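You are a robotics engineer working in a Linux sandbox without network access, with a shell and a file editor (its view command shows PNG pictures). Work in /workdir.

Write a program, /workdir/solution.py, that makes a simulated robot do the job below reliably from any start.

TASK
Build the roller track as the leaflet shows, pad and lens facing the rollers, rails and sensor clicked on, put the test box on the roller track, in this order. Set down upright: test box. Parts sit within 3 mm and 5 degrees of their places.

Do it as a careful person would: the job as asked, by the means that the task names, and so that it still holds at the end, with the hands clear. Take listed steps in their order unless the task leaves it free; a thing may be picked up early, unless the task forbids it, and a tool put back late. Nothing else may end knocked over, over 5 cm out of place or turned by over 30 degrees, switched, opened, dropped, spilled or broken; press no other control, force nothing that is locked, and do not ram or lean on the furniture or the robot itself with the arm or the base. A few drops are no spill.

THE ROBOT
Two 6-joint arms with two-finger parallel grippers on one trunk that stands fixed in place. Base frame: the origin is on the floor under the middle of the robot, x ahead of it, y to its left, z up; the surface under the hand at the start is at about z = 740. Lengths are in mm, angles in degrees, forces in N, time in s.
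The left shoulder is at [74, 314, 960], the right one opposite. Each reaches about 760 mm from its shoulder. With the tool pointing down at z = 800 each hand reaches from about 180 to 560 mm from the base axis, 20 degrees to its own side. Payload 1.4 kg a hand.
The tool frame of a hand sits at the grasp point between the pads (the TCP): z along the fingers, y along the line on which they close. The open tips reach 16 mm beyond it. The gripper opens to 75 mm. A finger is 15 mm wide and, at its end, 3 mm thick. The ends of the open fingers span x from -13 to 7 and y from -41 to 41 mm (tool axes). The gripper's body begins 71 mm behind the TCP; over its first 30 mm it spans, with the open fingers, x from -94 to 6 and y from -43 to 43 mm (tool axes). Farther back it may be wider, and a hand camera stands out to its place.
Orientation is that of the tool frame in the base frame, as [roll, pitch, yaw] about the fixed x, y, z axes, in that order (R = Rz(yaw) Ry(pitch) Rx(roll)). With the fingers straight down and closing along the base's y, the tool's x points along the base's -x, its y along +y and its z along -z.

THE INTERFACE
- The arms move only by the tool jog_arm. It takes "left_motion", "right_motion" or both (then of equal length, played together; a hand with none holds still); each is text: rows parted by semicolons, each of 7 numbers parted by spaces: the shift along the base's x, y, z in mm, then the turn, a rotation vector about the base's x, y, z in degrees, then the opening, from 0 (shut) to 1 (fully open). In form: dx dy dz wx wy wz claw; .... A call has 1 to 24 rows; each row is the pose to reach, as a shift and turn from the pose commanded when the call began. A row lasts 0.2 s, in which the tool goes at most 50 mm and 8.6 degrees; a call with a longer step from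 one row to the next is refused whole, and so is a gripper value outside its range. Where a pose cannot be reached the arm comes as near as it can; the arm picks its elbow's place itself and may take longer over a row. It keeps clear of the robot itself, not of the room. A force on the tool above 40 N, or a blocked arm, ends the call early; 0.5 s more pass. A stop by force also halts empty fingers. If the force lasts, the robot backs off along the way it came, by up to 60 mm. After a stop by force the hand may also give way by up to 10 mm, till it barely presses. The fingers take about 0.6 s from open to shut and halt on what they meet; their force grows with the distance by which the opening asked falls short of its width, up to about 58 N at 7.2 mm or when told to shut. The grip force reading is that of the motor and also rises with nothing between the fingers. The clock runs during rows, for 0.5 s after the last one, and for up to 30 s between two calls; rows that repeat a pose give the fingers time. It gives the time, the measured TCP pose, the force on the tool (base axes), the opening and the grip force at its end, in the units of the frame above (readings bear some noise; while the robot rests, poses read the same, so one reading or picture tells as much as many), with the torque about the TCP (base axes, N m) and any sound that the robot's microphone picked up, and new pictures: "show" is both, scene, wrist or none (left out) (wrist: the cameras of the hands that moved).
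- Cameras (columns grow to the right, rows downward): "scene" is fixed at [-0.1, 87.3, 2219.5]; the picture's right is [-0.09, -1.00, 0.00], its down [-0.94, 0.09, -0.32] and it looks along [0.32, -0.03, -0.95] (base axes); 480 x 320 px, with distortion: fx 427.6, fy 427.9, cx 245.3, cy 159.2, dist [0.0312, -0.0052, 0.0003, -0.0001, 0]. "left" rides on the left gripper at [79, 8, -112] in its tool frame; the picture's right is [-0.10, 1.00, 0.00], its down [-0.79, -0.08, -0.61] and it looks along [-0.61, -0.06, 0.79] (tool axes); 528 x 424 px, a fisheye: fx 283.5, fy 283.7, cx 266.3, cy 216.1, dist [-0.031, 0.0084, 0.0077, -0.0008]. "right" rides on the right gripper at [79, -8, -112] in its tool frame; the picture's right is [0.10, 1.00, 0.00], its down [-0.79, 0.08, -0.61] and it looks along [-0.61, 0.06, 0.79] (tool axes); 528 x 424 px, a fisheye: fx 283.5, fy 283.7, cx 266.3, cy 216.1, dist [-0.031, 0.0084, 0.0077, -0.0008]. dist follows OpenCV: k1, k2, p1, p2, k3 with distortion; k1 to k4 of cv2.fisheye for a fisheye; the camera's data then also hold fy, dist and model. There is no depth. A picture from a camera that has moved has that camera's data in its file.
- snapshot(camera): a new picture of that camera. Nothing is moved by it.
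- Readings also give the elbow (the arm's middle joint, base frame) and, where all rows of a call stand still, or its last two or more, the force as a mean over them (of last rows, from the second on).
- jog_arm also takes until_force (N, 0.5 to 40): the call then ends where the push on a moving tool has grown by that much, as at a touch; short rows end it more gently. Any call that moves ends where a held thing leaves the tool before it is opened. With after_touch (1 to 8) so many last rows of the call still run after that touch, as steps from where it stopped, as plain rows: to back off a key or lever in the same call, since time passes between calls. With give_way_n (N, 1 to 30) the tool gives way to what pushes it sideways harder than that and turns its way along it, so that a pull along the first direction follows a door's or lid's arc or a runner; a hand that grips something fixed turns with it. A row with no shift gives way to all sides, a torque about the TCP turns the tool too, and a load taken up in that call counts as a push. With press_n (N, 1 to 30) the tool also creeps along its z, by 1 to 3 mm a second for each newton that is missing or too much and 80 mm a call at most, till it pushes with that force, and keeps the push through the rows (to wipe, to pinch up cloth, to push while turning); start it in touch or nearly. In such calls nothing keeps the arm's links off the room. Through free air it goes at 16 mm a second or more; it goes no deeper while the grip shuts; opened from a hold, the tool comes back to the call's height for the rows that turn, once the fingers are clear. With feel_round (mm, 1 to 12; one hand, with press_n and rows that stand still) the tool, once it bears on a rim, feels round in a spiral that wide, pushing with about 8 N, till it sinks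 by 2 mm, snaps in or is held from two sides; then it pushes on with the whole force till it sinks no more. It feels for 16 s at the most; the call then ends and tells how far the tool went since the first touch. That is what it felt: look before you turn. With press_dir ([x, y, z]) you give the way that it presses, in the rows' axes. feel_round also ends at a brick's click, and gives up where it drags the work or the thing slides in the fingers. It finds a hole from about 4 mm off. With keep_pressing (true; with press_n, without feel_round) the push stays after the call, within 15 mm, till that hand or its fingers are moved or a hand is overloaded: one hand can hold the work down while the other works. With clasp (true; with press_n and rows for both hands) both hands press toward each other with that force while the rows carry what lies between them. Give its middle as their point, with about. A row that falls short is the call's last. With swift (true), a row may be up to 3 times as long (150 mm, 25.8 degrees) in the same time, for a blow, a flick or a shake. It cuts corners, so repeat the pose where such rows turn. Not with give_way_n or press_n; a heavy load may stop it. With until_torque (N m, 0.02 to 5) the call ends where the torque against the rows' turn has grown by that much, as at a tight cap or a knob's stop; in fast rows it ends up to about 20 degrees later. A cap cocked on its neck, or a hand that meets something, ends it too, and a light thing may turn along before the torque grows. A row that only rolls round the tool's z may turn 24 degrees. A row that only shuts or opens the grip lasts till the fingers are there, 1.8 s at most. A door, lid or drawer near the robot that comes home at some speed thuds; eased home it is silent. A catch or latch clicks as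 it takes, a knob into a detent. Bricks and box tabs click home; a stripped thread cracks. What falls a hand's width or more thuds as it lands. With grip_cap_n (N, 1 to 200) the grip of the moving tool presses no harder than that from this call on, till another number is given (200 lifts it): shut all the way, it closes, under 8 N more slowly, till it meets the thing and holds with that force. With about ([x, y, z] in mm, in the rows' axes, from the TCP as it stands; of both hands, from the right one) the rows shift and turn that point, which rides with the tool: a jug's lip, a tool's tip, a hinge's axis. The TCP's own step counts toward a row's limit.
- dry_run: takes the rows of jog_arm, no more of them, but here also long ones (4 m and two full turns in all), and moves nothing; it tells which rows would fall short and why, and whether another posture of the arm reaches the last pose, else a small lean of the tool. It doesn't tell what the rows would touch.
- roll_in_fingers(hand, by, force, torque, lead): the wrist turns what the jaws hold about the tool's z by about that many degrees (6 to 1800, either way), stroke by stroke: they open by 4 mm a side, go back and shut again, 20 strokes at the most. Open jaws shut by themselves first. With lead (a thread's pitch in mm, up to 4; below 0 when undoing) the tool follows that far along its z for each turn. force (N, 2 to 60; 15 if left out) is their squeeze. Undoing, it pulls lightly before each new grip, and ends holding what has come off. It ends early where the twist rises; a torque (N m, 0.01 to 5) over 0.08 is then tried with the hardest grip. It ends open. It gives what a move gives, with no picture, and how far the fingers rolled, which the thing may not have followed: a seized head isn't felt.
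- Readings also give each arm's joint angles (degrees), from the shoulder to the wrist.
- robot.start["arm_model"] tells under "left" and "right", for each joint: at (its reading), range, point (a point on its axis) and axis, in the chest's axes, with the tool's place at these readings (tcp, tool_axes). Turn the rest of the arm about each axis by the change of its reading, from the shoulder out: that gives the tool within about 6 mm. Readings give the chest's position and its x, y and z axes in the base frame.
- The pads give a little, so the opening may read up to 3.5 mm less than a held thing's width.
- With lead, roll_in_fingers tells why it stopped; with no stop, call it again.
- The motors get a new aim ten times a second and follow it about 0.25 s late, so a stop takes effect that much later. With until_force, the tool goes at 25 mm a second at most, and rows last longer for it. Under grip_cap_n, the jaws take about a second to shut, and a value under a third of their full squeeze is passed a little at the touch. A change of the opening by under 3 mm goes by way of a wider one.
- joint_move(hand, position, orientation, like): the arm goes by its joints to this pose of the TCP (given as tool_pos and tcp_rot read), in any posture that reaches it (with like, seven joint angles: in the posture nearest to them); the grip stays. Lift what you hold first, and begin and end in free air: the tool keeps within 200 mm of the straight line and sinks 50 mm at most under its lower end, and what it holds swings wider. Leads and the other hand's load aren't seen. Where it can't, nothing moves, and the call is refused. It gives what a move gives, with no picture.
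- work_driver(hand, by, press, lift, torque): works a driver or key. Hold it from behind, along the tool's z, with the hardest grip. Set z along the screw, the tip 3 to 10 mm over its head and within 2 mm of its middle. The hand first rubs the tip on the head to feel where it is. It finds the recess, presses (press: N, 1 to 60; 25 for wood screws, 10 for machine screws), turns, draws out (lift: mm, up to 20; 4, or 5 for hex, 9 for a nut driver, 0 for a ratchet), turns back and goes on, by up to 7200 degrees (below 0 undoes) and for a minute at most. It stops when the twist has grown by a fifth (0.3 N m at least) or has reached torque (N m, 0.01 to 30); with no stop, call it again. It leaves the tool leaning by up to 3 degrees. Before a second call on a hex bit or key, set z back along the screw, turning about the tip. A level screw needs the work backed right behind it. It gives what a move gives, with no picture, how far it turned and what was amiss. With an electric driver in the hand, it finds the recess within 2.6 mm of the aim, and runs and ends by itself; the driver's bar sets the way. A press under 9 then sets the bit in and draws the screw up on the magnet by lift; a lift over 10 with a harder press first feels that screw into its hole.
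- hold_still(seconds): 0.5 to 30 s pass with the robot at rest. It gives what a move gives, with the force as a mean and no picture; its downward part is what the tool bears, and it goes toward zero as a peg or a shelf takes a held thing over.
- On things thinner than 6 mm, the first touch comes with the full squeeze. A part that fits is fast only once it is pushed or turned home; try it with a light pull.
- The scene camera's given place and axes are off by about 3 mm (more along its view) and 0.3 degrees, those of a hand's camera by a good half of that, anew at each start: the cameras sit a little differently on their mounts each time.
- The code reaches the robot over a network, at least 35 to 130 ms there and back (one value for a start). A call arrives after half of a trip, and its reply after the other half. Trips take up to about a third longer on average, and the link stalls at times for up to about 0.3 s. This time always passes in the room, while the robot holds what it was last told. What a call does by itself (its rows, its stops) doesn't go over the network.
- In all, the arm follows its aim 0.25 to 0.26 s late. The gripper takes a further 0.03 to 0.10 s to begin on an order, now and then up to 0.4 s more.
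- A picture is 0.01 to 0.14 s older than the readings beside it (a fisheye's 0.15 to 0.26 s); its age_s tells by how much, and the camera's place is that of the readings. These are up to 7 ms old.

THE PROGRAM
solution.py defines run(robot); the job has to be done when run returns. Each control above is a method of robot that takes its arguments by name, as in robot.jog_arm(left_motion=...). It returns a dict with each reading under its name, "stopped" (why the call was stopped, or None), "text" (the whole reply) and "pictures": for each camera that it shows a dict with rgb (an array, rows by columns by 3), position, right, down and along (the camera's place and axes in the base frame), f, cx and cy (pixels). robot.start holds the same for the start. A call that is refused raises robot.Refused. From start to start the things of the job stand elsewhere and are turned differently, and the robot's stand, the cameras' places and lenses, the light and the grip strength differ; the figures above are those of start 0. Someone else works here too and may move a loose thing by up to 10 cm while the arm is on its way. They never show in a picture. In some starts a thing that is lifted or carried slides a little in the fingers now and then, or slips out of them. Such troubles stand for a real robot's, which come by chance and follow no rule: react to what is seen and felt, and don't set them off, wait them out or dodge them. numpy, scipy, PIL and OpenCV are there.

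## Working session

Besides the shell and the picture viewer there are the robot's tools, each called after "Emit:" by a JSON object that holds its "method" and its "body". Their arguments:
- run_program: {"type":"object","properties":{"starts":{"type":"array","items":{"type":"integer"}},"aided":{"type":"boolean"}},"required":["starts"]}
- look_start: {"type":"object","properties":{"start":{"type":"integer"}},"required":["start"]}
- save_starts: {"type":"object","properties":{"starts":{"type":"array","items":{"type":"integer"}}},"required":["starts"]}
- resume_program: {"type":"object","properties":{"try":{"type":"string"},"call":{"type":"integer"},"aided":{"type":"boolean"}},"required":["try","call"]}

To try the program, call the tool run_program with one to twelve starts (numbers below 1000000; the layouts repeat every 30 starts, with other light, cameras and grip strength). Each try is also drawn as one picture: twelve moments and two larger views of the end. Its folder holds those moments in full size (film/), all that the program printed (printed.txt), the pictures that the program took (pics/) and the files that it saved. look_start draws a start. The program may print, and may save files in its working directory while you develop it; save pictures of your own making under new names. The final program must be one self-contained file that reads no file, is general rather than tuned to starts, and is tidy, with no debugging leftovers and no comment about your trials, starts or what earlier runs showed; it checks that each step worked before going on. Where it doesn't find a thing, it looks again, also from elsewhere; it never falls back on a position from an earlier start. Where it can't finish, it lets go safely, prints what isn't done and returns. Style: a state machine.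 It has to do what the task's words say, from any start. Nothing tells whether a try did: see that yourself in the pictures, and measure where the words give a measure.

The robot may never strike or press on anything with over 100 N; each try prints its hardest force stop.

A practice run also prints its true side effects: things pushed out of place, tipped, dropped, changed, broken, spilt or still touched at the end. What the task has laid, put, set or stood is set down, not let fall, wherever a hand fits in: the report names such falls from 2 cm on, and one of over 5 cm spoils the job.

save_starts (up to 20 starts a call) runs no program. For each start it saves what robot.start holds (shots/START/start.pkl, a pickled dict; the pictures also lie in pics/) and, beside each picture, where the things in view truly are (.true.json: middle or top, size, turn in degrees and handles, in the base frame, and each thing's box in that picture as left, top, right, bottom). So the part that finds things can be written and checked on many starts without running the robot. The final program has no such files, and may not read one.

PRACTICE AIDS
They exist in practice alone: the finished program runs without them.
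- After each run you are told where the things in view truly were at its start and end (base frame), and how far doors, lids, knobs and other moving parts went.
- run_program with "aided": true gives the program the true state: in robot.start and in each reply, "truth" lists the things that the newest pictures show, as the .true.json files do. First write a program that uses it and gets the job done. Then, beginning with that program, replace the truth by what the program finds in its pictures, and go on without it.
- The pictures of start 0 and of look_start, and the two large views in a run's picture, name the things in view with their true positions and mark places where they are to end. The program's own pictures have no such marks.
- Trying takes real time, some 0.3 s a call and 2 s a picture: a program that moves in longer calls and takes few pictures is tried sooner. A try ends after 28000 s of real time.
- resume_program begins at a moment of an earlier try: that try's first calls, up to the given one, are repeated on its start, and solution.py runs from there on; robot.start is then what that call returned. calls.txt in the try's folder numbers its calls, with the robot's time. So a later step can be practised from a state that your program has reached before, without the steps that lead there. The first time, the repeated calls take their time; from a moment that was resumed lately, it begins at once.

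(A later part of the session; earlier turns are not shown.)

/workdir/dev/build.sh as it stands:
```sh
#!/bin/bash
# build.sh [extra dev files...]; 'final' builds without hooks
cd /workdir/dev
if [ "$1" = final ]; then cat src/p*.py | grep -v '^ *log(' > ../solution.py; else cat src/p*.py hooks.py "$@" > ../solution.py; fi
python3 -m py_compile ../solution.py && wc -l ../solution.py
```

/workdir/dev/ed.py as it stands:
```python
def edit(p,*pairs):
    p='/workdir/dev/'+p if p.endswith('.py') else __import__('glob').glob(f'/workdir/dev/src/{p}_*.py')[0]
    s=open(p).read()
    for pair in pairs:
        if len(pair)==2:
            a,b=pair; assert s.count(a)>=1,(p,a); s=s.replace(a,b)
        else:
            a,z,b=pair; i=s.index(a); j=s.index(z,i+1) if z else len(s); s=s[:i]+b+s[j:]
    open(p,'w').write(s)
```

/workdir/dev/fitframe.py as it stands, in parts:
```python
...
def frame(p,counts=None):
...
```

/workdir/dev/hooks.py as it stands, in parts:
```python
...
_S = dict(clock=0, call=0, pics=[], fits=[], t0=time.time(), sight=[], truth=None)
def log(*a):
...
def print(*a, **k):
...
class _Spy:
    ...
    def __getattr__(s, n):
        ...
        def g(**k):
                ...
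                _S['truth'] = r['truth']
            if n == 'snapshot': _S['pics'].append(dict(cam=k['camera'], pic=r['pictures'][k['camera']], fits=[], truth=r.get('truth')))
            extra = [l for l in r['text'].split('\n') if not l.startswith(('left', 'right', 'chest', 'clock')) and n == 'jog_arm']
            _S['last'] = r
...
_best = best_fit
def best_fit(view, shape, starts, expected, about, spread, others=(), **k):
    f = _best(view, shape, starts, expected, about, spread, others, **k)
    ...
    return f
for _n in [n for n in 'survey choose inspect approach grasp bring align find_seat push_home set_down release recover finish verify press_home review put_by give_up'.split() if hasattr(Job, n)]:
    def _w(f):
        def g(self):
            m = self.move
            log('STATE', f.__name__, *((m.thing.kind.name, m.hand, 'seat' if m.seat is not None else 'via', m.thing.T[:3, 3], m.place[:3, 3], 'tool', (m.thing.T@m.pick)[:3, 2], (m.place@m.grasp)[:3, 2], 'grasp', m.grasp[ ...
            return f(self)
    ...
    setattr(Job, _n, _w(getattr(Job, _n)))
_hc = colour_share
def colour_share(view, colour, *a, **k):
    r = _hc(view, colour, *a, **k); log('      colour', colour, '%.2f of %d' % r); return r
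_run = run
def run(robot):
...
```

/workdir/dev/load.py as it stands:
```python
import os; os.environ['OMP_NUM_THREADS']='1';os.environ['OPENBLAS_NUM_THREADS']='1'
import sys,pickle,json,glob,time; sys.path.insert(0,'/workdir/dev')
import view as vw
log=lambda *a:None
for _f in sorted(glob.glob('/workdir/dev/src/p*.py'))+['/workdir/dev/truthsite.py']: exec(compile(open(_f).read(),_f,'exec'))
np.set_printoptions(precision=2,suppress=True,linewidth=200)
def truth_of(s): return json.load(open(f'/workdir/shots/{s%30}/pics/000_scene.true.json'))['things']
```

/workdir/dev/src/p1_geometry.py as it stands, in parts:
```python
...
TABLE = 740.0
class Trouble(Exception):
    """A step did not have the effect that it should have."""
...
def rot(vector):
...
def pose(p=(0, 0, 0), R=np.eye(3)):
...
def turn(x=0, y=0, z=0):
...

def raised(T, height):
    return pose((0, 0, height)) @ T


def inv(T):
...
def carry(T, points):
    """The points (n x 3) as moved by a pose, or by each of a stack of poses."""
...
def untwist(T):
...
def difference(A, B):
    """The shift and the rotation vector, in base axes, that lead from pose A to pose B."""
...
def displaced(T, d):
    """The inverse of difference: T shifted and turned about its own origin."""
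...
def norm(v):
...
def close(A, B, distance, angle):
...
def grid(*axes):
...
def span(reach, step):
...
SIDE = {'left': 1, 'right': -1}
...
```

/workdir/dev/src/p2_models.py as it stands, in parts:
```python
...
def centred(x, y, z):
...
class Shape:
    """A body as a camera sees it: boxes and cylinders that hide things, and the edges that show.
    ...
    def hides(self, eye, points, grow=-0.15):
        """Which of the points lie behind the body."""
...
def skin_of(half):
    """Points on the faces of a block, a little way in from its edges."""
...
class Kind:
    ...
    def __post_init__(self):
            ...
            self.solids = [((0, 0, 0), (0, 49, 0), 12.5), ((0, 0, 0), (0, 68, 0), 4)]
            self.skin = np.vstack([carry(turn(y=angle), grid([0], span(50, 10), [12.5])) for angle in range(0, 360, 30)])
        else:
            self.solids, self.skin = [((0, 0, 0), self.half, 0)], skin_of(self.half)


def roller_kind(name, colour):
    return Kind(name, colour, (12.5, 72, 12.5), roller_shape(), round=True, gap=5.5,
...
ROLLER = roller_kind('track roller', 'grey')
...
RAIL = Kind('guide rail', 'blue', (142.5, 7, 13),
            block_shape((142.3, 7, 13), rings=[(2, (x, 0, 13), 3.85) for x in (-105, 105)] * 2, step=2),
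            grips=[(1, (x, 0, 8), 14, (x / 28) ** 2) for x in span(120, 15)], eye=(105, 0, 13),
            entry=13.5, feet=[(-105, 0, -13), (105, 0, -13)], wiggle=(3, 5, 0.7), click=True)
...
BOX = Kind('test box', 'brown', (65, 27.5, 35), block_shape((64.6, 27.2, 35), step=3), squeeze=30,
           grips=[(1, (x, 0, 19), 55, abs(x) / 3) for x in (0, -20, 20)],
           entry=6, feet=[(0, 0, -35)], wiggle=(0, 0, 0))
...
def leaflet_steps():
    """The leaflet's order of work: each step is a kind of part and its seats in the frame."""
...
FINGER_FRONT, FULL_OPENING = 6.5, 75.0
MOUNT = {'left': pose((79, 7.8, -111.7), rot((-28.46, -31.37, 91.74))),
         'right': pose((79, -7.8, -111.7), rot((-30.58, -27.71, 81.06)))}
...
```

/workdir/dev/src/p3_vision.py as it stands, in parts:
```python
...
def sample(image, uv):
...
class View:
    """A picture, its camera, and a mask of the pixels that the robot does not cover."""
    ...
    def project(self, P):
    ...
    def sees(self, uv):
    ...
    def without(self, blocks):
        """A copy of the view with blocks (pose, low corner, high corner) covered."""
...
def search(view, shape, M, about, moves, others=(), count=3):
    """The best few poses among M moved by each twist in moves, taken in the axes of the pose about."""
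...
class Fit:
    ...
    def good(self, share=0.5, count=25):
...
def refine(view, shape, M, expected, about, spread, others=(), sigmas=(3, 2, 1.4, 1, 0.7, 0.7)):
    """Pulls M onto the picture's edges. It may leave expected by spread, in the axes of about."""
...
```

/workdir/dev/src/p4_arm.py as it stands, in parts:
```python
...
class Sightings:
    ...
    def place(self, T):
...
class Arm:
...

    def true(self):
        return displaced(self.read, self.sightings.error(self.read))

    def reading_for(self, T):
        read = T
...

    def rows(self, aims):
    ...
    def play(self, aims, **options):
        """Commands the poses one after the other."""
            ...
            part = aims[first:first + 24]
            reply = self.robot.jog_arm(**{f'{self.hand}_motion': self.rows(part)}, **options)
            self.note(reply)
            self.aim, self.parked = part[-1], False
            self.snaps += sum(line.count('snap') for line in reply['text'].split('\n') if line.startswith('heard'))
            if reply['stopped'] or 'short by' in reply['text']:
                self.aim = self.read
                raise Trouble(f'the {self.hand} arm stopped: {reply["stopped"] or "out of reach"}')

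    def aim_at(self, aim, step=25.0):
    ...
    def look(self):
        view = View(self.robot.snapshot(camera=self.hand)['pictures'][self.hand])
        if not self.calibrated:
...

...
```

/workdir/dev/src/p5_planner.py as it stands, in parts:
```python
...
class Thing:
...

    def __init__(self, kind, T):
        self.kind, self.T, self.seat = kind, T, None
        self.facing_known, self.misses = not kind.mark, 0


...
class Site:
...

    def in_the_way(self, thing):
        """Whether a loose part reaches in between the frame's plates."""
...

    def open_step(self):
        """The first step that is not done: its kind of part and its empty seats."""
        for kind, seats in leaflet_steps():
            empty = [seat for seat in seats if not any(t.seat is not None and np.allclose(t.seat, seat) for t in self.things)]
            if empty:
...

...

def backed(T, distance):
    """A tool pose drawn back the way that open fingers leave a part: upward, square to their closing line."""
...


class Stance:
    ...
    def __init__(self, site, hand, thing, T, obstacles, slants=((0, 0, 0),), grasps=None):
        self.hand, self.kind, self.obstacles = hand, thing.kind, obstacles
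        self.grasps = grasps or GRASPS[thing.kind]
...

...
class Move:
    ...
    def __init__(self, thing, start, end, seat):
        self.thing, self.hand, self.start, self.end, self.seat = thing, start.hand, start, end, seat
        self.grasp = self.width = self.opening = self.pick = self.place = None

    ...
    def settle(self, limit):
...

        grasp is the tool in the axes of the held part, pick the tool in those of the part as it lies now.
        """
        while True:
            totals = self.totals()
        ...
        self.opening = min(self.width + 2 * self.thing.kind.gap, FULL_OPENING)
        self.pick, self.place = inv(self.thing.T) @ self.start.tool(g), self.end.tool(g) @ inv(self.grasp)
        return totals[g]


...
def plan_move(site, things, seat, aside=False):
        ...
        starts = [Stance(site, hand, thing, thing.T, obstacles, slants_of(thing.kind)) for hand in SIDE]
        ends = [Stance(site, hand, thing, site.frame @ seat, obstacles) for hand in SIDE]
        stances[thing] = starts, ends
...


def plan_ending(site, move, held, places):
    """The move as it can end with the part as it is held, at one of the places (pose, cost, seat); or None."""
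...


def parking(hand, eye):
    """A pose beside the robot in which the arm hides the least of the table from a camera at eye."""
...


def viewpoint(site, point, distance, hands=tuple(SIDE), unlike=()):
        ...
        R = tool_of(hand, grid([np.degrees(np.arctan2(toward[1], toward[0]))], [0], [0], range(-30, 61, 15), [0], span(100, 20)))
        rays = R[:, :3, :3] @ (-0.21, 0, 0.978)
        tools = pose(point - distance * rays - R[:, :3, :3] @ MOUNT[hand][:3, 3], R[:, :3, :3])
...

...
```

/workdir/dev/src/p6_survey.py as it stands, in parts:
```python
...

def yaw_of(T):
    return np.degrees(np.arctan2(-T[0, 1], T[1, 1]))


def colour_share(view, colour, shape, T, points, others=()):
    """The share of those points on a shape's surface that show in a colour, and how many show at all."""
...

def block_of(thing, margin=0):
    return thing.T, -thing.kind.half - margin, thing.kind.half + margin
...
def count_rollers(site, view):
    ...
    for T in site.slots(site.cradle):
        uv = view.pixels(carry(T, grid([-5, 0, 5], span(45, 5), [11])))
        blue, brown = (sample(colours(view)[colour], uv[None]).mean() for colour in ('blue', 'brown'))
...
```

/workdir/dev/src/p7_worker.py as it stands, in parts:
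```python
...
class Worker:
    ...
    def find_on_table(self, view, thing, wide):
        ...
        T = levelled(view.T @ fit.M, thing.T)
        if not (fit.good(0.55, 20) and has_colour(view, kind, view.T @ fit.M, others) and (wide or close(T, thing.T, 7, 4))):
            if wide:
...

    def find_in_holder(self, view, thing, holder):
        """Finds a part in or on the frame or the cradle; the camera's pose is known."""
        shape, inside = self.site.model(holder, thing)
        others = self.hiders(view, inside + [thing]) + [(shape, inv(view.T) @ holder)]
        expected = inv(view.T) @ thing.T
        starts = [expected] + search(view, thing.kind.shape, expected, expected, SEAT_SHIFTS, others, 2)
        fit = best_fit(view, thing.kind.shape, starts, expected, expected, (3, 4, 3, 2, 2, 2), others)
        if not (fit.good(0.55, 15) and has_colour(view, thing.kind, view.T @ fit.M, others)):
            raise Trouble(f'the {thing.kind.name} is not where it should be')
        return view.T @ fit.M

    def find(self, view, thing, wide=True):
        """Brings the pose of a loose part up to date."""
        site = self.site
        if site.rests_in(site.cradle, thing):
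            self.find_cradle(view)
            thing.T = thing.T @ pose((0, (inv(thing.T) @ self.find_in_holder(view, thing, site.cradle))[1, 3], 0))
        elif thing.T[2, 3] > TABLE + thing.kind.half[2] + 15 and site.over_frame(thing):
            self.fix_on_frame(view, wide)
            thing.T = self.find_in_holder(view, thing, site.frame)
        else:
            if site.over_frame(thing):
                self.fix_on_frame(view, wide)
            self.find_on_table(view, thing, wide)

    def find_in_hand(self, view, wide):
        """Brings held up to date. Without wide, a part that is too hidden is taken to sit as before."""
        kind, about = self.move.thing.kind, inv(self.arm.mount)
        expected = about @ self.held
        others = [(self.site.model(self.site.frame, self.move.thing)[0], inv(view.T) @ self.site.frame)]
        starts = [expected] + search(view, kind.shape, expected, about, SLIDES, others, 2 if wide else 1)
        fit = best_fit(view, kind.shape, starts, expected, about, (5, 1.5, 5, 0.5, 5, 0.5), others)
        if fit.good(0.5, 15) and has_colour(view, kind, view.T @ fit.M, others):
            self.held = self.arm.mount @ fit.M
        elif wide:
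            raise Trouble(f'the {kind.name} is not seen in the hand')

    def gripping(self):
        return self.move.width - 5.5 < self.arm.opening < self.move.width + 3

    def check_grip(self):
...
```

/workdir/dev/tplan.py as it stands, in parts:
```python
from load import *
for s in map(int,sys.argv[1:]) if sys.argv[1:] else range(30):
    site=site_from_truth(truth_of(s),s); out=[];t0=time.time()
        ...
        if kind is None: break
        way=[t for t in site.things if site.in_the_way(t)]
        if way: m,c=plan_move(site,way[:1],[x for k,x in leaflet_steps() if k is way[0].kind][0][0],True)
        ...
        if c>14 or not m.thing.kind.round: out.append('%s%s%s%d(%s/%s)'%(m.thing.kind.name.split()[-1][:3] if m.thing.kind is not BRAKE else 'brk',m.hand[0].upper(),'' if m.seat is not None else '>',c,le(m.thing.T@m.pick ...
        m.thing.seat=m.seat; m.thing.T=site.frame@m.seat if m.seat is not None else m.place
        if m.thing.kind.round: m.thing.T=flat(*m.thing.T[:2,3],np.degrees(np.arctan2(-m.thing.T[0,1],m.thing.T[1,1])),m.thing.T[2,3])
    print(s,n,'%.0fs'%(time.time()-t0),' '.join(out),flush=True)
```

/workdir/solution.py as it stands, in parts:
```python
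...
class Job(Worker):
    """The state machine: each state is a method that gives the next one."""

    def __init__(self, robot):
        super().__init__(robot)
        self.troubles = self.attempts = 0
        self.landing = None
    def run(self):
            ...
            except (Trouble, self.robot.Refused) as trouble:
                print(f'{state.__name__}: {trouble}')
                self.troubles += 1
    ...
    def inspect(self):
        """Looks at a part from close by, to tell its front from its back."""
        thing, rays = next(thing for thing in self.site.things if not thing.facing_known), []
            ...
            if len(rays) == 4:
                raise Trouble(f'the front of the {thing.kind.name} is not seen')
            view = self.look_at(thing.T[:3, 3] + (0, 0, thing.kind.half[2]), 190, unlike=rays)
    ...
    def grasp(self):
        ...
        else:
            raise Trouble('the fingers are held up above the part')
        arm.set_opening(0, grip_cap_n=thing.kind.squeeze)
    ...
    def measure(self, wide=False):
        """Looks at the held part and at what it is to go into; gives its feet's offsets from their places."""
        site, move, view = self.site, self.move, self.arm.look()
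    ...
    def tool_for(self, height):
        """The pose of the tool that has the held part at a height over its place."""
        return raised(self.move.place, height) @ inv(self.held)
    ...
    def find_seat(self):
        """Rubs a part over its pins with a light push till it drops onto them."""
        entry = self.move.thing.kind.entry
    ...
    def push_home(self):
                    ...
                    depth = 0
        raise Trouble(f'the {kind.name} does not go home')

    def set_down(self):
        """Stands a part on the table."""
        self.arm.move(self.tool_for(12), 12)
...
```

```bash
cd /workdir/dev; cat > /tmp/e.py <<'EOF'
import sys; sys.path.insert(0,'/workdir/dev')
from ed import edit
edit('p2',
("""            self.skin = np.vstack([carry(turn(y=angle), grid([0], span(50, 10), [12.5])) for angle in range(0, 360, 30)])
        else:
            self.solids, self.skin = [((0, 0, 0), self.half, 0)], skin_of(self.half)
""","""            self.skin = np.vstack([carry(turn(y=angle), grid([0], span(50, 10), [12.5])) for angle in range(0, 360, 30)])
            self.normals = self.skin * (1, 0, 1) / 12.5
        else:
            self.solids, self.skin = [((0, 0, 0), self.half, 0)], skin_of(self.half)
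            self.normals = np.trunc(self.skin / self.half)
"""))
edit('p3',
("def best_fit(view",None,'''def best_fit(view, shape, starts, expected, about, spread, others=(), trust=0.0):
    """The best of the fits from several starts. To beat the first, another has to be better by trust."""
    fits = [refine(view, shape, M, expected, about, spread, others) for M in starts]
    most = max(fit.count for fit in fits)
    return max(fits, key=lambda fit: (fit.share + trust * (fit is fits[0])) * min(fit.count, 0.8 * most))
'''))
edit('p4',
("""    def true(self):""","""    def listen(self, reply):
        self.snaps += sum(line.count('snap') for line in reply['text'].split('\\n') if line.startswith('heard'))
        return reply

    def true(self):"""),
("""            reply = self.robot.jog_arm(**{f'{self.hand}_motion': self.rows(part)}, **options)""",
 """            reply = self.listen(self.robot.jog_arm(**{f'{self.hand}_motion': self.rows(part)}, **options))"""),
("""            self.snaps += sum(line.count('snap') for line in reply['text'].split('\\n') if line.startswith('heard'))
            if reply""","""            if reply"""),
("View(self.robot.snapshot(camera=self.hand)['pictures']","View(self.listen(self.robot.snapshot(camera=self.hand))['pictures']"))
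edit('p5',
("""    def in_the_way(self, thing):""","""    def on_table(self, thing):
        return not thing.kind.round and thing.T[2, 3] < TABLE + thing.kind.half[2] + 15

    def built_up_to(self, kind):
        \"\"\"A copy of the map as it will be when the turn of a kind of part comes.\"\"\"
        site, steps = copy.copy(self), leaflet_steps()
        earlier = dict(steps[:[step[0] for step in steps].index(kind)])
        site.things = ([thing for thing in self.things if thing.kind not in earlier]
                       + [Thing(sort, self.frame @ seat, seat) for sort, seats in earlier.items() for seat in seats])
        return site

    def in_the_way(self, thing):"""),
("""    def __init__(self, kind, T):
        self.kind, self.T, self.seat = kind, T, None""","""    def __init__(self, kind, T, seat=None):
        self.kind, self.T, self.seat = kind, T, seat"""),
("""def backed(T""","""def cants_of(kind):
    \"\"\"A rail can be started on its pins a little canted, and pressed home afterwards.\"\"\"
    return [(0, 0, 0)] + [(tilt, 0, 40 + tilt ** 2) for tilt in (-10, -7, -4, 4, 7, 10) if kind is RAIL]


def backed(T"""),
("self.hand, self.kind, self.obstacles = hand, thing.kind, obstacles","self.hand, self.kind, self.T, self.obstacles = hand, thing.kind, T, obstacles"),
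("self.pick = self.place = None","self.pick = self.place = self.rest = None"),
("""pick the tool in those of the part as it lies now.
""","""pick the tool in those of the part as it lies now.
        place is the pose of the part while it is still held at the end, rest its pose once it is let go.
"""),
("""        self.pick, self.place = inv(self.thing.T) @ self.start.tool(g), self.end.tool(g) @ inv(self.grasp)
""","""        self.pick, place = inv(self.thing.T) @ self.start.tool(g), self.end.tool(g) @ inv(self.grasp)
        self.rest, feet = pose(self.end.T[:3, 3], rot((0, 0, yaw_of(place)))), self.thing.kind.feet
        self.place = pose((carry(self.rest, feet) - carry(place, feet)).mean(0)) @ place
"""),
("site.frame @ seat, obstacles) for hand in SIDE]","site.frame @ seat, obstacles, cants_of(thing.kind)) for hand in SIDE]"),
("def plan_ending(","def parking(",'''def picking_cost(site, thing):
    obstacles = site.obstacles(without=thing)
    starts = [Stance(site, hand, thing, thing.T, obstacles, slants_of(thing.kind)) for hand in SIDE]
    return cheapest([(0, [Move(thing, start, start, None)]) for start in starts])[1] / 2


def gets_hemmed_in(site, thing):
    """Whether a part beside the frame is much harder to pick up once the track is built that far."""
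    if not site.on_table(thing) or norm(thing.T[:2, 3] - site.frame[:2, 3]) > 260:
        return False
    later = picking_cost(site.built_up_to(thing.kind), thing)
    log('   hemmed', thing.kind.name, round(later), later > 30 and round(picking_cost(site, thing)))
    return later > 30 and later > picking_cost(site, thing) + 15


def plan_ending(site, move, held, seat=None):
    """The move as it can end with the part as it is now held: in the seat, else at a free spot. Or None."""
    thing, grasps = move.thing, (inv(held)[None], np.array([move.width]), np.zeros(1))
    obstacles = site.obstacles(without=thing)

    def ending(T, seat, *slants):
        end = Stance(site, move.hand, thing, T, obstacles, *slants, grasps=grasps)
        return [Move(thing, end, end, seat)]

    seated = seat is not None and cheapest([(0, ending(site.frame @ seat, seat, cants_of(thing.kind)))], 400)[0]
    return seated or cheapest([(crowding + norm(T[:3, 3] - move.rest[:3, 3]) / 50, ending(T, None))
                               for T, crowding in site.spots(thing)])[0]


'''))
edit('p1',("def raised(T","""def yaw_of(T):
    return np.degrees(np.arctan2(-T[0, 1], T[1, 1]))


def raised(T"""))
edit('p6',("def yaw_of(T)","def block_of(",'''def shown(view, M, points, others):
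    """The pixels of points of a shape at pose M in camera axes, and which of them nothing else hides."""
    P = carry(M, points)
    free = view.sees(view.project(P))
    for other, M_other in others:
        free &= ~other.hides(inv(M_other)[:3, 3], carry(inv(M_other), P), 1.5)
    return view.project(P), free


def colour_share(view, kind, T, others=()):
    """How much of the picture's area that a part at pose T would fill has the part's colour."""
    M = inv(view.T) @ T
    uv, free = shown(view, M, kind.skin, others)
    rays = inv(M)[:3, 3] - kind.skin
    areas = np.maximum((rays * kind.normals).sum(1), 0) / norm(rays) ** 3 * free
    share = sample(colours(view)[kind.colour], uv[None])[0] @ areas / max(areas.sum(), 1e-12)
    log('      colour', kind.colour, round(share, 2), free.sum())
    return share


def mark_rating(view, kind, T, others=()):
    """From -0.5 to 0.5: how well the mark that tells a part's front from its back agrees with a pose."""
    (colour, points), M = kind.mark, inv(view.T) @ T
    uv, free = shown(view, M, points, others)
    free &= ~Shape([centred(*kind.half)]).hides(inv(M)[:3, 3], points, -0.45)
    return (sample(colours(view)[colour], uv[None])[0] - 0.5) @ free / max(free.sum(), len(points) / 2)


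'''),
("grid([-5, 0, 5], span(45, 5), [11])","grid([-3, 0, 3], span(45, 5), [2])"))
edit('p7',
("has_colour(view, kind, view.T @ fit.M, others) and (wide","colour_share(view, kind, view.T @ fit.M, others) > 0.45 and (wide"),
("    def find_in_holder(","    def find_in_hand(",'''    def find_in_holder(self, view, thing, holder):
        """Finds a part in or on the frame or the cradle; the camera's pose is known."""
        kind, (shape, inside) = thing.kind, self.site.model(holder, thing)
        others = self.hiders(view, inside + [thing]) + [(shape, inv(view.T) @ holder)]
        expected = inv(view.T) @ thing.T
        starts = [expected] + search(view, kind.shape, expected, expected, SEAT_SHIFTS, others, 2)
        fit = best_fit(view, kind.shape, starts, expected, expected, (3, 4, 3, 2, 2, 2), others, trust=0.2)
        T = view.T @ fit.M
        if not (fit.good(0.35 if kind is ROLLER else 0.5, 15) and colour_share(view, kind, T, others) > 0.4):
            raise Trouble(f'the {kind.name} is not where it should be')
        slot = min(self.site.slots(holder), key=lambda slot: norm(slot[:3, 3] - T[:3, 3]))
        off = carry(inv(slot) @ T, kind.feet)
        sunk = kind.round and np.abs(off[:, ::2]).max() < 7
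        thing.T = pose(carry(slot, (0, off[:, 1].mean(), 0)), thing.T[:3, :3]) if sunk else T

    def find(self, view, thing, wide=True):
        """Brings the pose of a part up to date."""
        site = self.site
        if site.rests_in(site.cradle, thing):
            self.find_cradle(view)
            self.find_in_holder(view, thing, site.cradle)
        elif site.over_frame(thing) and not site.on_table(thing):
            self.fix_on_frame(view, wide)
            self.find_in_holder(view, thing, site.frame)
        else:
            if site.over_frame(thing):
                self.fix_on_frame(view, wide)
            self.find_on_table(view, thing, wide)

    def neighbours_moved(self, view):
        """Follows the other loose parts near the hand, which someone may have shifted: whether any was."""
        site, moved = self.site, False
        for thing in site.things:
            if thing is not self.move.thing and site.on_table(thing) and norm(thing.T[:2, 3] - view.T[:2, 3]) < 330:
                blocks = known_blocks(site, thing) + ([(self.arm.true() @ self.held, *block_of(self.load(), 5)[1:])] if self.load() else [])
                T, score = find_block(view.without(blocks), thing.kind, (thing.T[:2, 3], (120, 120)))
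                if score > 0.45 and colour_share(view, thing.kind, thing.T) < 0.3 and norm(T[:2, 3] - thing.T[:2, 3]) > 25:
                    log('   MOVED', thing.kind.name, thing.T[:2, 3], T[:2, 3], round(score, 2))
                    thing.T, thing.facing_known, moved = T, not thing.kind.mark, True
        return moved

'''),
("fit.good(0.5, 15) and has_colour(view, kind, view.T @ fit.M, others)","fit.good(0.45, 15) and colour_share(view, kind, view.T @ fit.M, others) > 0.4"),
("(5, 1.5, 5, 0.5, 5, 0.5), others)","(5, 1.5, 5, 0.5, 5, 0.5), others, trust=0.05)"))
edit('hooks.py',("_hc = colour_share","_run = run",""),
("press_home review put_by give_up","press_home review put_by give_up look_again"),
("            m = self.move\n","            m = self.move; _S['state'] = f.__name__\n"),
("fits=[], truth=r.get('truth'))","fits=[], truth=r.get('truth'), step=_S.get('state'))"),
("if not l.startswith(('left', 'right', 'chest', 'clock')) and n == 'jog_arm']","if not l.startswith(('left', 'right', 'chest', 'clock')) and n == 'jog_arm' or l.startswith('heard')]"))
EOF
python3 /tmp/e.py
cat > src/p8_job.py <<'EOF'


# ---------------------------------------------------------------------------------------------
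# The job
# ---------------------------------------------------------------------------------------------

HOVER = 5.0
PATIENCE = 25
LOOKOUTS = [(420, 0), (380, -330), (380, 330), (600, -200), (600, 200), (240, -150), (240, 150), (330, -520), (330, 520)]


class Job(Worker):
    """The state machine: each state is a method that gives the next one.

    survey -> choose -> approach -> grasp -> bring -> align -> find_seat -> push_home -> release -> verify
    -> choose ... -> review -> finish. Trouble in any state leads to recover.
    """

    def __init__(self, robot):
        super().__init__(robot)
        self.troubles = self.attempts = 0
        self.sought = self.landing = None

    def run(self):
        state = self.survey
        while state and self.troubles < PATIENCE + 5:
            try:
                state = state()
            except (Trouble, self.robot.Refused) as trouble:
                print(f'{state.__name__}: {trouble}')
                self.troubles += 1
                state = self.recover
        undone = [kind.name for kind, seats in leaflet_steps() for seat in seats if not self.site.filled(seat)]
        print('Not done: ' + ', '.join(undone) if undone else 'The track is built and the test box is on it.')

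    def scene(self):
        for hand in SIDE:
            self.park(hand)
        return View(self.robot.snapshot(camera='scene')['pictures']['scene'])

    def survey(self):
        """Maps all that is not built in; what the scene camera does not show is sought with the hands."""
        site, view, before = self.site, self.scene(), self.site.things
        site.things, site.cradle = [t for t in before if t.seat is not None or site.rests_in(site.frame, t)], None
        take_stock(site, view)
        for x, y in [holder[:2, 3] for holder in [site.cradle] if holder is not None] + LOOKOUTS:
            if site.missing() or site.frame is None:
                take_stock(site, self.look_at(np.array([x, y, TABLE]), 380))
        if site.frame is None:
            print('The frame is not found.')
            return self.finish
        for hand, arm in self.arms.items():
            if not arm.sightings.places:
                self.fix_on_frame(self.look_at(site.frame[:3, 3], 320, [hand]))
        return self.choose

    def choose(self):
        site = self.site
        kind, seats = site.open_step()
        loose = [thing for thing in site.things if thing.seat is None]
        if kind is None:
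            return self.review
        if self.troubles >= PATIENCE or not any(thing.kind is kind for thing in loose):
            return self.finish
        if not all(thing.facing_known for thing in loose):
            return self.inspect
        self.move, self.attempts = None, 0
        for thing in loose:
            if self.move is None and thing.kind is not kind and (
                    site.in_the_way(thing) or kind is RAIL and len(seats) == 2 and gets_hemmed_in(site, thing)):
                self.move, _ = plan_move(site, [thing], dict(leaflet_steps())[thing.kind][0], aside=True)
        if self.move is None:
            seat = max(seats, key=lambda s: norm((site.frame @ s)[:2, 3] - loose[0].T[:2, 3])) if kind.round else seats[0]
            self.move, _ = plan_move(site, [thing for thing in loose if thing.kind is kind], seat)
        if self.move is None:
            print(f'There is no way to place the {kind.name}.')
            return self.finish
        self.sought = self.move.thing
        return self.approach

    def inspect(self):
        """Looks at a part from close by, to tell its front from its back."""
        thing, rays = next(thing for thing in self.site.things if not thing.facing_known), []
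        self.sought = thing
        while not thing.facing_known:
            if len(rays) == 4:
                raise Trouble(f'the front of the {thing.kind.name} is not seen')
            self.find(self.look_at(thing.T[:3, 3] + (0, 0, thing.kind.half[2]), 190, unlike=rays), thing)
            rays.append(self.arm.ray())
        return self.choose

    def approach(self):
        move = self.move
        self.take_turn(move.hand)
        self.arm.claw = move.opening / FULL_OPENING
        planned = move.thing.T @ move.pick
        self.travel(backed(planned, LOOK_HEIGHT))
        view = self.arm.look()
        return self.grasp if self.still_there(view, planned, True) and not self.neighbours_moved(view) else self.choose

    def still_there(self, view, planned, wide):
        """Finds the part that is to be picked up: whether the planned grasp still fits it."""
        self.find(view, self.move.thing, wide)
        return self.move.thing.facing_known and close(planned, self.move.thing.T @ self.move.pick, 14, 6)

    def grasp(self):
        arm, move, thing = self.arm, self.move, self.move.thing
        planned = thing.T @ move.pick
        if not arm.reaches(planned):
            self.site.shunned[arm.hand].append(planned)
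            self.troubles += 0.25
            return self.choose
        tips = carry(planned, grid([-7, 7], [-move.opening / 2, move.opening / 2], [16]))
        clearance = carry(thing.T, thing.kind.skin)[:, 2].max() + 9 - tips[:, 2].min()
        for _ in range(4):
            arm.move(backed(thing.T @ move.pick, clearance))
            if not self.still_there(arm.look(), planned, False):
                arm.move(backed(arm.true(), 40))
                return self.choose
            off = untwist(inv(backed(thing.T @ move.pick, clearance)) @ arm.true())
            log('   hover', off)
            if abs(off[1]) < 0.35 * thing.kind.gap and norm(off[:3]) < 5 and norm(off[3:]) < 2.5:
                break
        for attempt in range(4):
            arm.move(thing.T @ move.pick, step=12)
            log('   down', untwist(inv(thing.T @ move.pick) @ arm.true()))
            if close(thing.T @ move.pick, arm.true(), 3 + attempt, 6):
                break
        else:
            raise Trouble('the fingers are held up above the part')
        arm.set_opening(0, grip_cap_n=thing.kind.squeeze)
        self.check_grip()
        self.held = inv(move.grasp)
        arm.move(raised(arm.true(), LOOK_HEIGHT), step=20)
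        self.check_grip()
        return self.bring

    def bring(self):
        """Carries the part to its place. If it has slid in the fingers, the end of the move is planned anew."""
        move = self.move
        self.travel(self.tool_for(move.thing.kind.entry + 35), 0.8)
        self.check_grip()
        self.measure(wide=True)
        if close(inv(move.grasp), self.held, 6, 4):
            return self.align
        self.move = plan_ending(self.site, move, self.held, move.seat) or move
        return self.align if close(self.move.place, move.place, 20, 15) else self.bring

    def measure(self, wide=False):
        """Looks at the held part and at what it is to go into; gives its feet's offsets from their places."""
        site, move, view = self.site, self.move, self.arm.look()
        self.check_grip()
        self.find_in_hand(view, wide)
        if move.seat is not None or site.rests_in(site.frame, Thing(move.thing.kind, move.rest)):
            self.fix_on_frame(view, wide)
        elif move.thing.kind.round:
            before = inv(site.cradle)
            self.find_cradle(view)
            move.place, move.rest = site.cradle @ before @ move.place, site.cradle @ before @ move.rest
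        part, feet = self.arm.true() @ self.held, move.thing.kind.feet
        off = (carry(part, feet) - carry(move.place, feet)) @ move.rest[:3, :3]
        log('   feet', *off, 'turn', difference(move.place, part)[3:] @ move.rest[:3, :3])
        return off

    def tool_for(self, height):
        """The pose of the tool that has the held part at a height over its place."""
        return raised(self.move.place, height) @ inv(self.held)

    def align(self):
        arm, move, kind = self.arm, self.move, self.move.thing.kind
        if move.seat is None and not kind.round:
            return self.set_down
        for _ in range(4):
            arm.move(self.tool_for(kind.entry + HOVER), 12)
            off = self.measure() - (0, 0, kind.entry + HOVER)
            if np.abs(off[:, :2]).max() < 2.5 and np.abs(off[:, 2]).max() < 4.5:
                break
        self.landing = raised(arm.aim_for(self.tool_for(0), friction=not kind.click), kind.entry) @ self.held
        arm.snaps = 0
        return self.find_seat if kind.click else self.push_home

    def rub(self, rows, size, depths, forces):
        """Wiggles the part about the pose landing, with the depth and the push going from one value to another.

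        Then it corrects landing by the error that the arm is seen to make, and gives the offsets of the feet.
        """
        kind, held = self.move.thing.kind, self.held
        k, fraction = np.arange(rows), np.linspace(0, 1, rows)
        waves = np.c_[np.sin(3 * np.pi * fraction if kind.click else 1.4 * k), np.sin(1.4 * k), np.sin(0.85 * k)]
        waves = np.vstack([waves * size * kind.wiggle, np.zeros((2, 3))])
        depth, force = (np.interp(np.r_[fraction, 1, 1], (0, 0.8), values) for values in (depths, forces))
        shifts = np.c_[waves[:, :2], -depth] @ self.move.rest[:3, :3].T
        aims = displaced(self.landing, np.c_[shifts, waves[:, 2:] * (0, 0, 1)]) @ inv(held)
        self.arm.play(np.array([self.arm.loaded(aim, push) for aim, push in zip(aims, force)]))
        off = self.measure()
        self.landing = displaced(self.landing, difference(self.arm.true() @ held, self.move.place) * (1, 1, 0, 0, 0, 1))
        return off

    def ease_off(self, height):
        self.arm.aim_at(raised(self.landing, height) @ inv(self.held))

    def find_seat(self):
        """Rubs a part over its pins with a light push till it drops onto them."""
        move, entry = self.move, self.move.thing.kind.entry
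        for _ in range(5):
            off = self.rub(22, 1, (0, 0), (1, 3.5))
            if off[:, 2].min() < entry - 4 and np.abs(off[:, :2]).max() > 5:
                break
            if off[:, 2].max() < entry - 4.5:
                return self.push_home if close(move.place, move.rest, 5, 2) else self.release
            self.ease_off(HOVER * (off[:, 2].min() > entry - 3))
        raise Trouble(f'the {move.thing.kind.name} does not find its pins')

    def push_home(self):
        arm, kind = self.arm, self.move.thing.kind
        depth = kind.entry * kind.click
        for attempt, force in enumerate((5, 8, 12, 16, 20) if kind is not BOX else (2, 2, 3, 3, 4)):
            off, depth = self.rub(8, 0.3 if kind.click else 1, (depth, kind.entry), (force - 4, force)), kind.entry
            if arm.snaps if kind.click else off[:, 2].max() < 3 and np.abs(off[:, :2].mean(0)).max() < 1.4 + 0.2 * attempt:
                return self.release
            if not kind.click and kind is not BOX and off[:, 2].max() > kind.entry - 4:
                self.ease_off(HOVER)
                depth = 0
        if kind.click:
            return self.release
        raise Trouble(f'the {kind.name} does not go home')

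    def set_down(self):
        """Stands a part on the table."""
        self.arm.move(self.tool_for(12), 12)
        self.arm.aim_at(self.arm.loaded(self.arm.aim_for(self.tool_for(-2)), 3), 6)
        return self.release

    def release(self):
        arm, move = self.arm, self.move
        arm.aim_at(raised(arm.aim_for(arm.true()), -3))
        move.thing.T, self.held = move.rest, None
        arm.set_opening(move.opening)
        arm.move(backed(arm.true(), LOOK_HEIGHT), step=20)
        return self.press_home if move.seat is not None and move.thing.kind.click and not arm.snaps else self.verify

    def press_home(self):
        """Presses with the shut fingertips on a part that is on its pins but has not clicked."""
        arm, move = self.arm, self.move
        top = carry(move.rest, (move.grasp[0, 3], 0, move.thing.kind.half[2]))
        tool = pose(top, (move.place @ move.grasp)[:3, :3]) @ pose((0, 0, -18))
        arm.set_opening(0, grip_cap_n=10)
        for _ in range(2):
            arm.move(raised(tool, 22), 12)
            self.fix_on_frame(arm.look())
        aim = arm.aim_for(tool)
        for force in (4, 8, 12, 16, 20, 24):
            if not arm.snaps:
                arm.aim_at(arm.loaded(aim, force), 6)
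                log('   press', force, difference(tool, arm.true()))
        arm.aim_at(aim)
        arm.move(raised(tool, 30))
        arm.claw = move.opening / FULL_OPENING
        arm.move(backed(move.place @ move.grasp, LOOK_HEIGHT))
        return self.verify

    def verify(self):
        """Looks at the part that was let go. One that is not in its place stays loose and is picked up again."""
        self.find(self.arm.look(), self.move.thing)
        return self.judge

    def judge(self):
        move, thing = self.move, self.move.thing
        off = carry(thing.T, thing.kind.feet) - carry(move.rest, thing.kind.feet)
        log('seated', untwist(inv(move.rest) @ thing.T))
        if move.seat is None:
            return self.choose
        if thing.kind.click and self.arm.snaps or norm(off[:, :2].mean(0)) < 2.4 + 0.3 * thing.misses and np.abs(off[:, 2]).max() < 4:
            thing.seat, thing.T = move.seat, pose((*off[:, :2].mean(0), 0)) @ self.site.frame @ move.seat
        else:
            print(f'The {thing.kind.name} is not in its place.')
            thing.misses += 1
            self.troubles += 1
        return self.choose

    def recover(self):
        arm = self.arm
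        if self.load() and self.gripping():
            self.attempts += 1
            arm.move(raised(arm.true(), 45), 8)
            if self.attempts % 3 == 0 or self.troubles >= PATIENCE:
                self.move.thing.misses += 1
                self.site.shunned[arm.hand].append(self.move.place @ self.move.grasp)
                self.move = plan_ending(self.site, self.move, self.held) or self.move
            return self.bring
        self.held = None
        if self.move and self.move.hand == arm.hand and not arm.parked:
            self.site.shunned[arm.hand].append(self.move.thing.T @ self.move.pick)
            arm.set_opening(max(self.move.opening, arm.opening))
            arm.move(backed(arm.true(), 50))
        return self.finish if self.troubles >= PATIENCE else self.look_again if self.sought else self.survey

    def look_again(self):
        """Seeks the part in hand at its last place from two other sides, before all is mapped anew."""
        thing, rays, self.sought = self.sought, [self.arm.ray()], None
        for distance in (240, 300):
            view = self.look_at(thing.T[:3, 3], distance, unlike=rays)
            rays.append(self.arm.ray())
            try:
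                self.find(view, thing)
            except Trouble:
                continue
            return self.judge if self.move and self.move.thing is thing and close(self.move.rest, thing.T, 25, 25) else self.choose
        self.site.things.remove(thing)
        return self.survey

    def review(self):
        """With the hands clear, checks in the scene picture that the coloured parts are still in their places."""
        view = self.scene()
        self.site.frame, frame = find_frame(view), self.site.frame
        view.T, self.site.frame = frame @ inv(frame if self.site.frame is None else self.site.frame) @ view.T, frame
        for thing in self.site.things:
            if thing.kind is not ROLLER and colour_share(view, thing.kind, thing.T, self.hiders(view, [thing])) < 0.2:
                thing.seat, self.sought = None, thing
                raise Trouble(f'the {thing.kind.name} has left its place')

    def finish(self):
        for hand in SIDE:
            self.park(hand)


def run(robot):
    Job(robot).run()
EOF
cat > /tmp/e.py <<'EOF'
import sys; sys.path.insert(0,'/workdir/dev')
from ed import edit
edit('p5',("""    def open_step(self):""","""    def filled(self, seat):
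        return any(thing.seat is not None and np.allclose(thing.seat, seat) for thing in self.things)

    def open_step(self):"""),
("[seat for seat in seats if not any(t.seat is not None and np.allclose(t.seat, seat) for t in self.things)]","[seat for seat in seats if not self.filled(seat)]"),
("R[:, :3, :3] @ (-0.21, 0, 0.978)","R[:, :3, :3] @ GAZE"))
edit('p2',("MOUNT = {","GAZE = np.array([-0.21, 0, 0.978])      # the hand camera's line of sight that is clear of the fingers\nMOUNT = {"))
edit('p4',("    def reading_for(","    def ray(self):\n        return self.true()[:3, :3] @ GAZE\n\n    def reading_for("))
edit('p8',("""        self.site.frame, frame = find_frame(view), self.site.frame
        view.T, self.site.frame = frame @ inv(frame if self.site.frame is None else self.site.frame) @ view.T, frame
""","""        seen, _ = fit_on_table(view, self.site.model(self.site.frame)[0], [self.site.frame])
        view.T = self.site.frame @ inv(seen) @ view.T
"""))
edit('hooks.py',("look_again","look_again judge"))
edit('tplan.py',("way=[t for t in site.things if site.in_the_way(t)]","way=[t for t in site.things if t.seat is None and t.kind is not kind and (site.in_the_way(t) or kind is RAIL and len(seats)==2 and gets_hemmed_in(site,t))]"),
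("else m.place\n","else m.rest\n"),("from load import *\n","import load\nfrom load import *\nif os.environ.get('V'): load.log=print\n"))
EOF
python3 /tmp/e.py; ./build.sh; V=1 python3 tplan.py 2 10 16 9 29 25
```

```text
1952 ../solution.py
2 13 20s FAIL:guide rail raiL2(8/8) stoR55(61t11/60) senR>72(11/11) senL38(49/49) boxL37(46t11/45)
   hemmed photo sensor 45 45
10 14 11s raiL30(23/23) raiL9(8/8) stoR5(15/15) senL>113(43t22/37) senL22(38/38) boxR>38(0/0) boxL5(8/8)
   hemmed photo sensor 65 32
   hemmed test box 5 False
   hemmed test box 5 False
16 14 10s senR>103(40t11/38) raiR42(30/30) raiL2(8/8) stoR>36(0/0) stoR4(8/8) senR18(38/38) boxR17(37/38)
9 12 8s raiR11(23/23) raiR57(37t22/30) stoR3(0/0) senR18(19/19) boxR2(15/15)
29 12 12s raiL5(8/8) raiL65(22t22/0) stoR0(8/8) senR57(34t11/34) boxL11(11t11/0)
25 13 5s senR>73(30/30) raiL33(30/30) raiL7(15/15) stoR2(15/15) senR24(45/45) boxR25(45/45)
```

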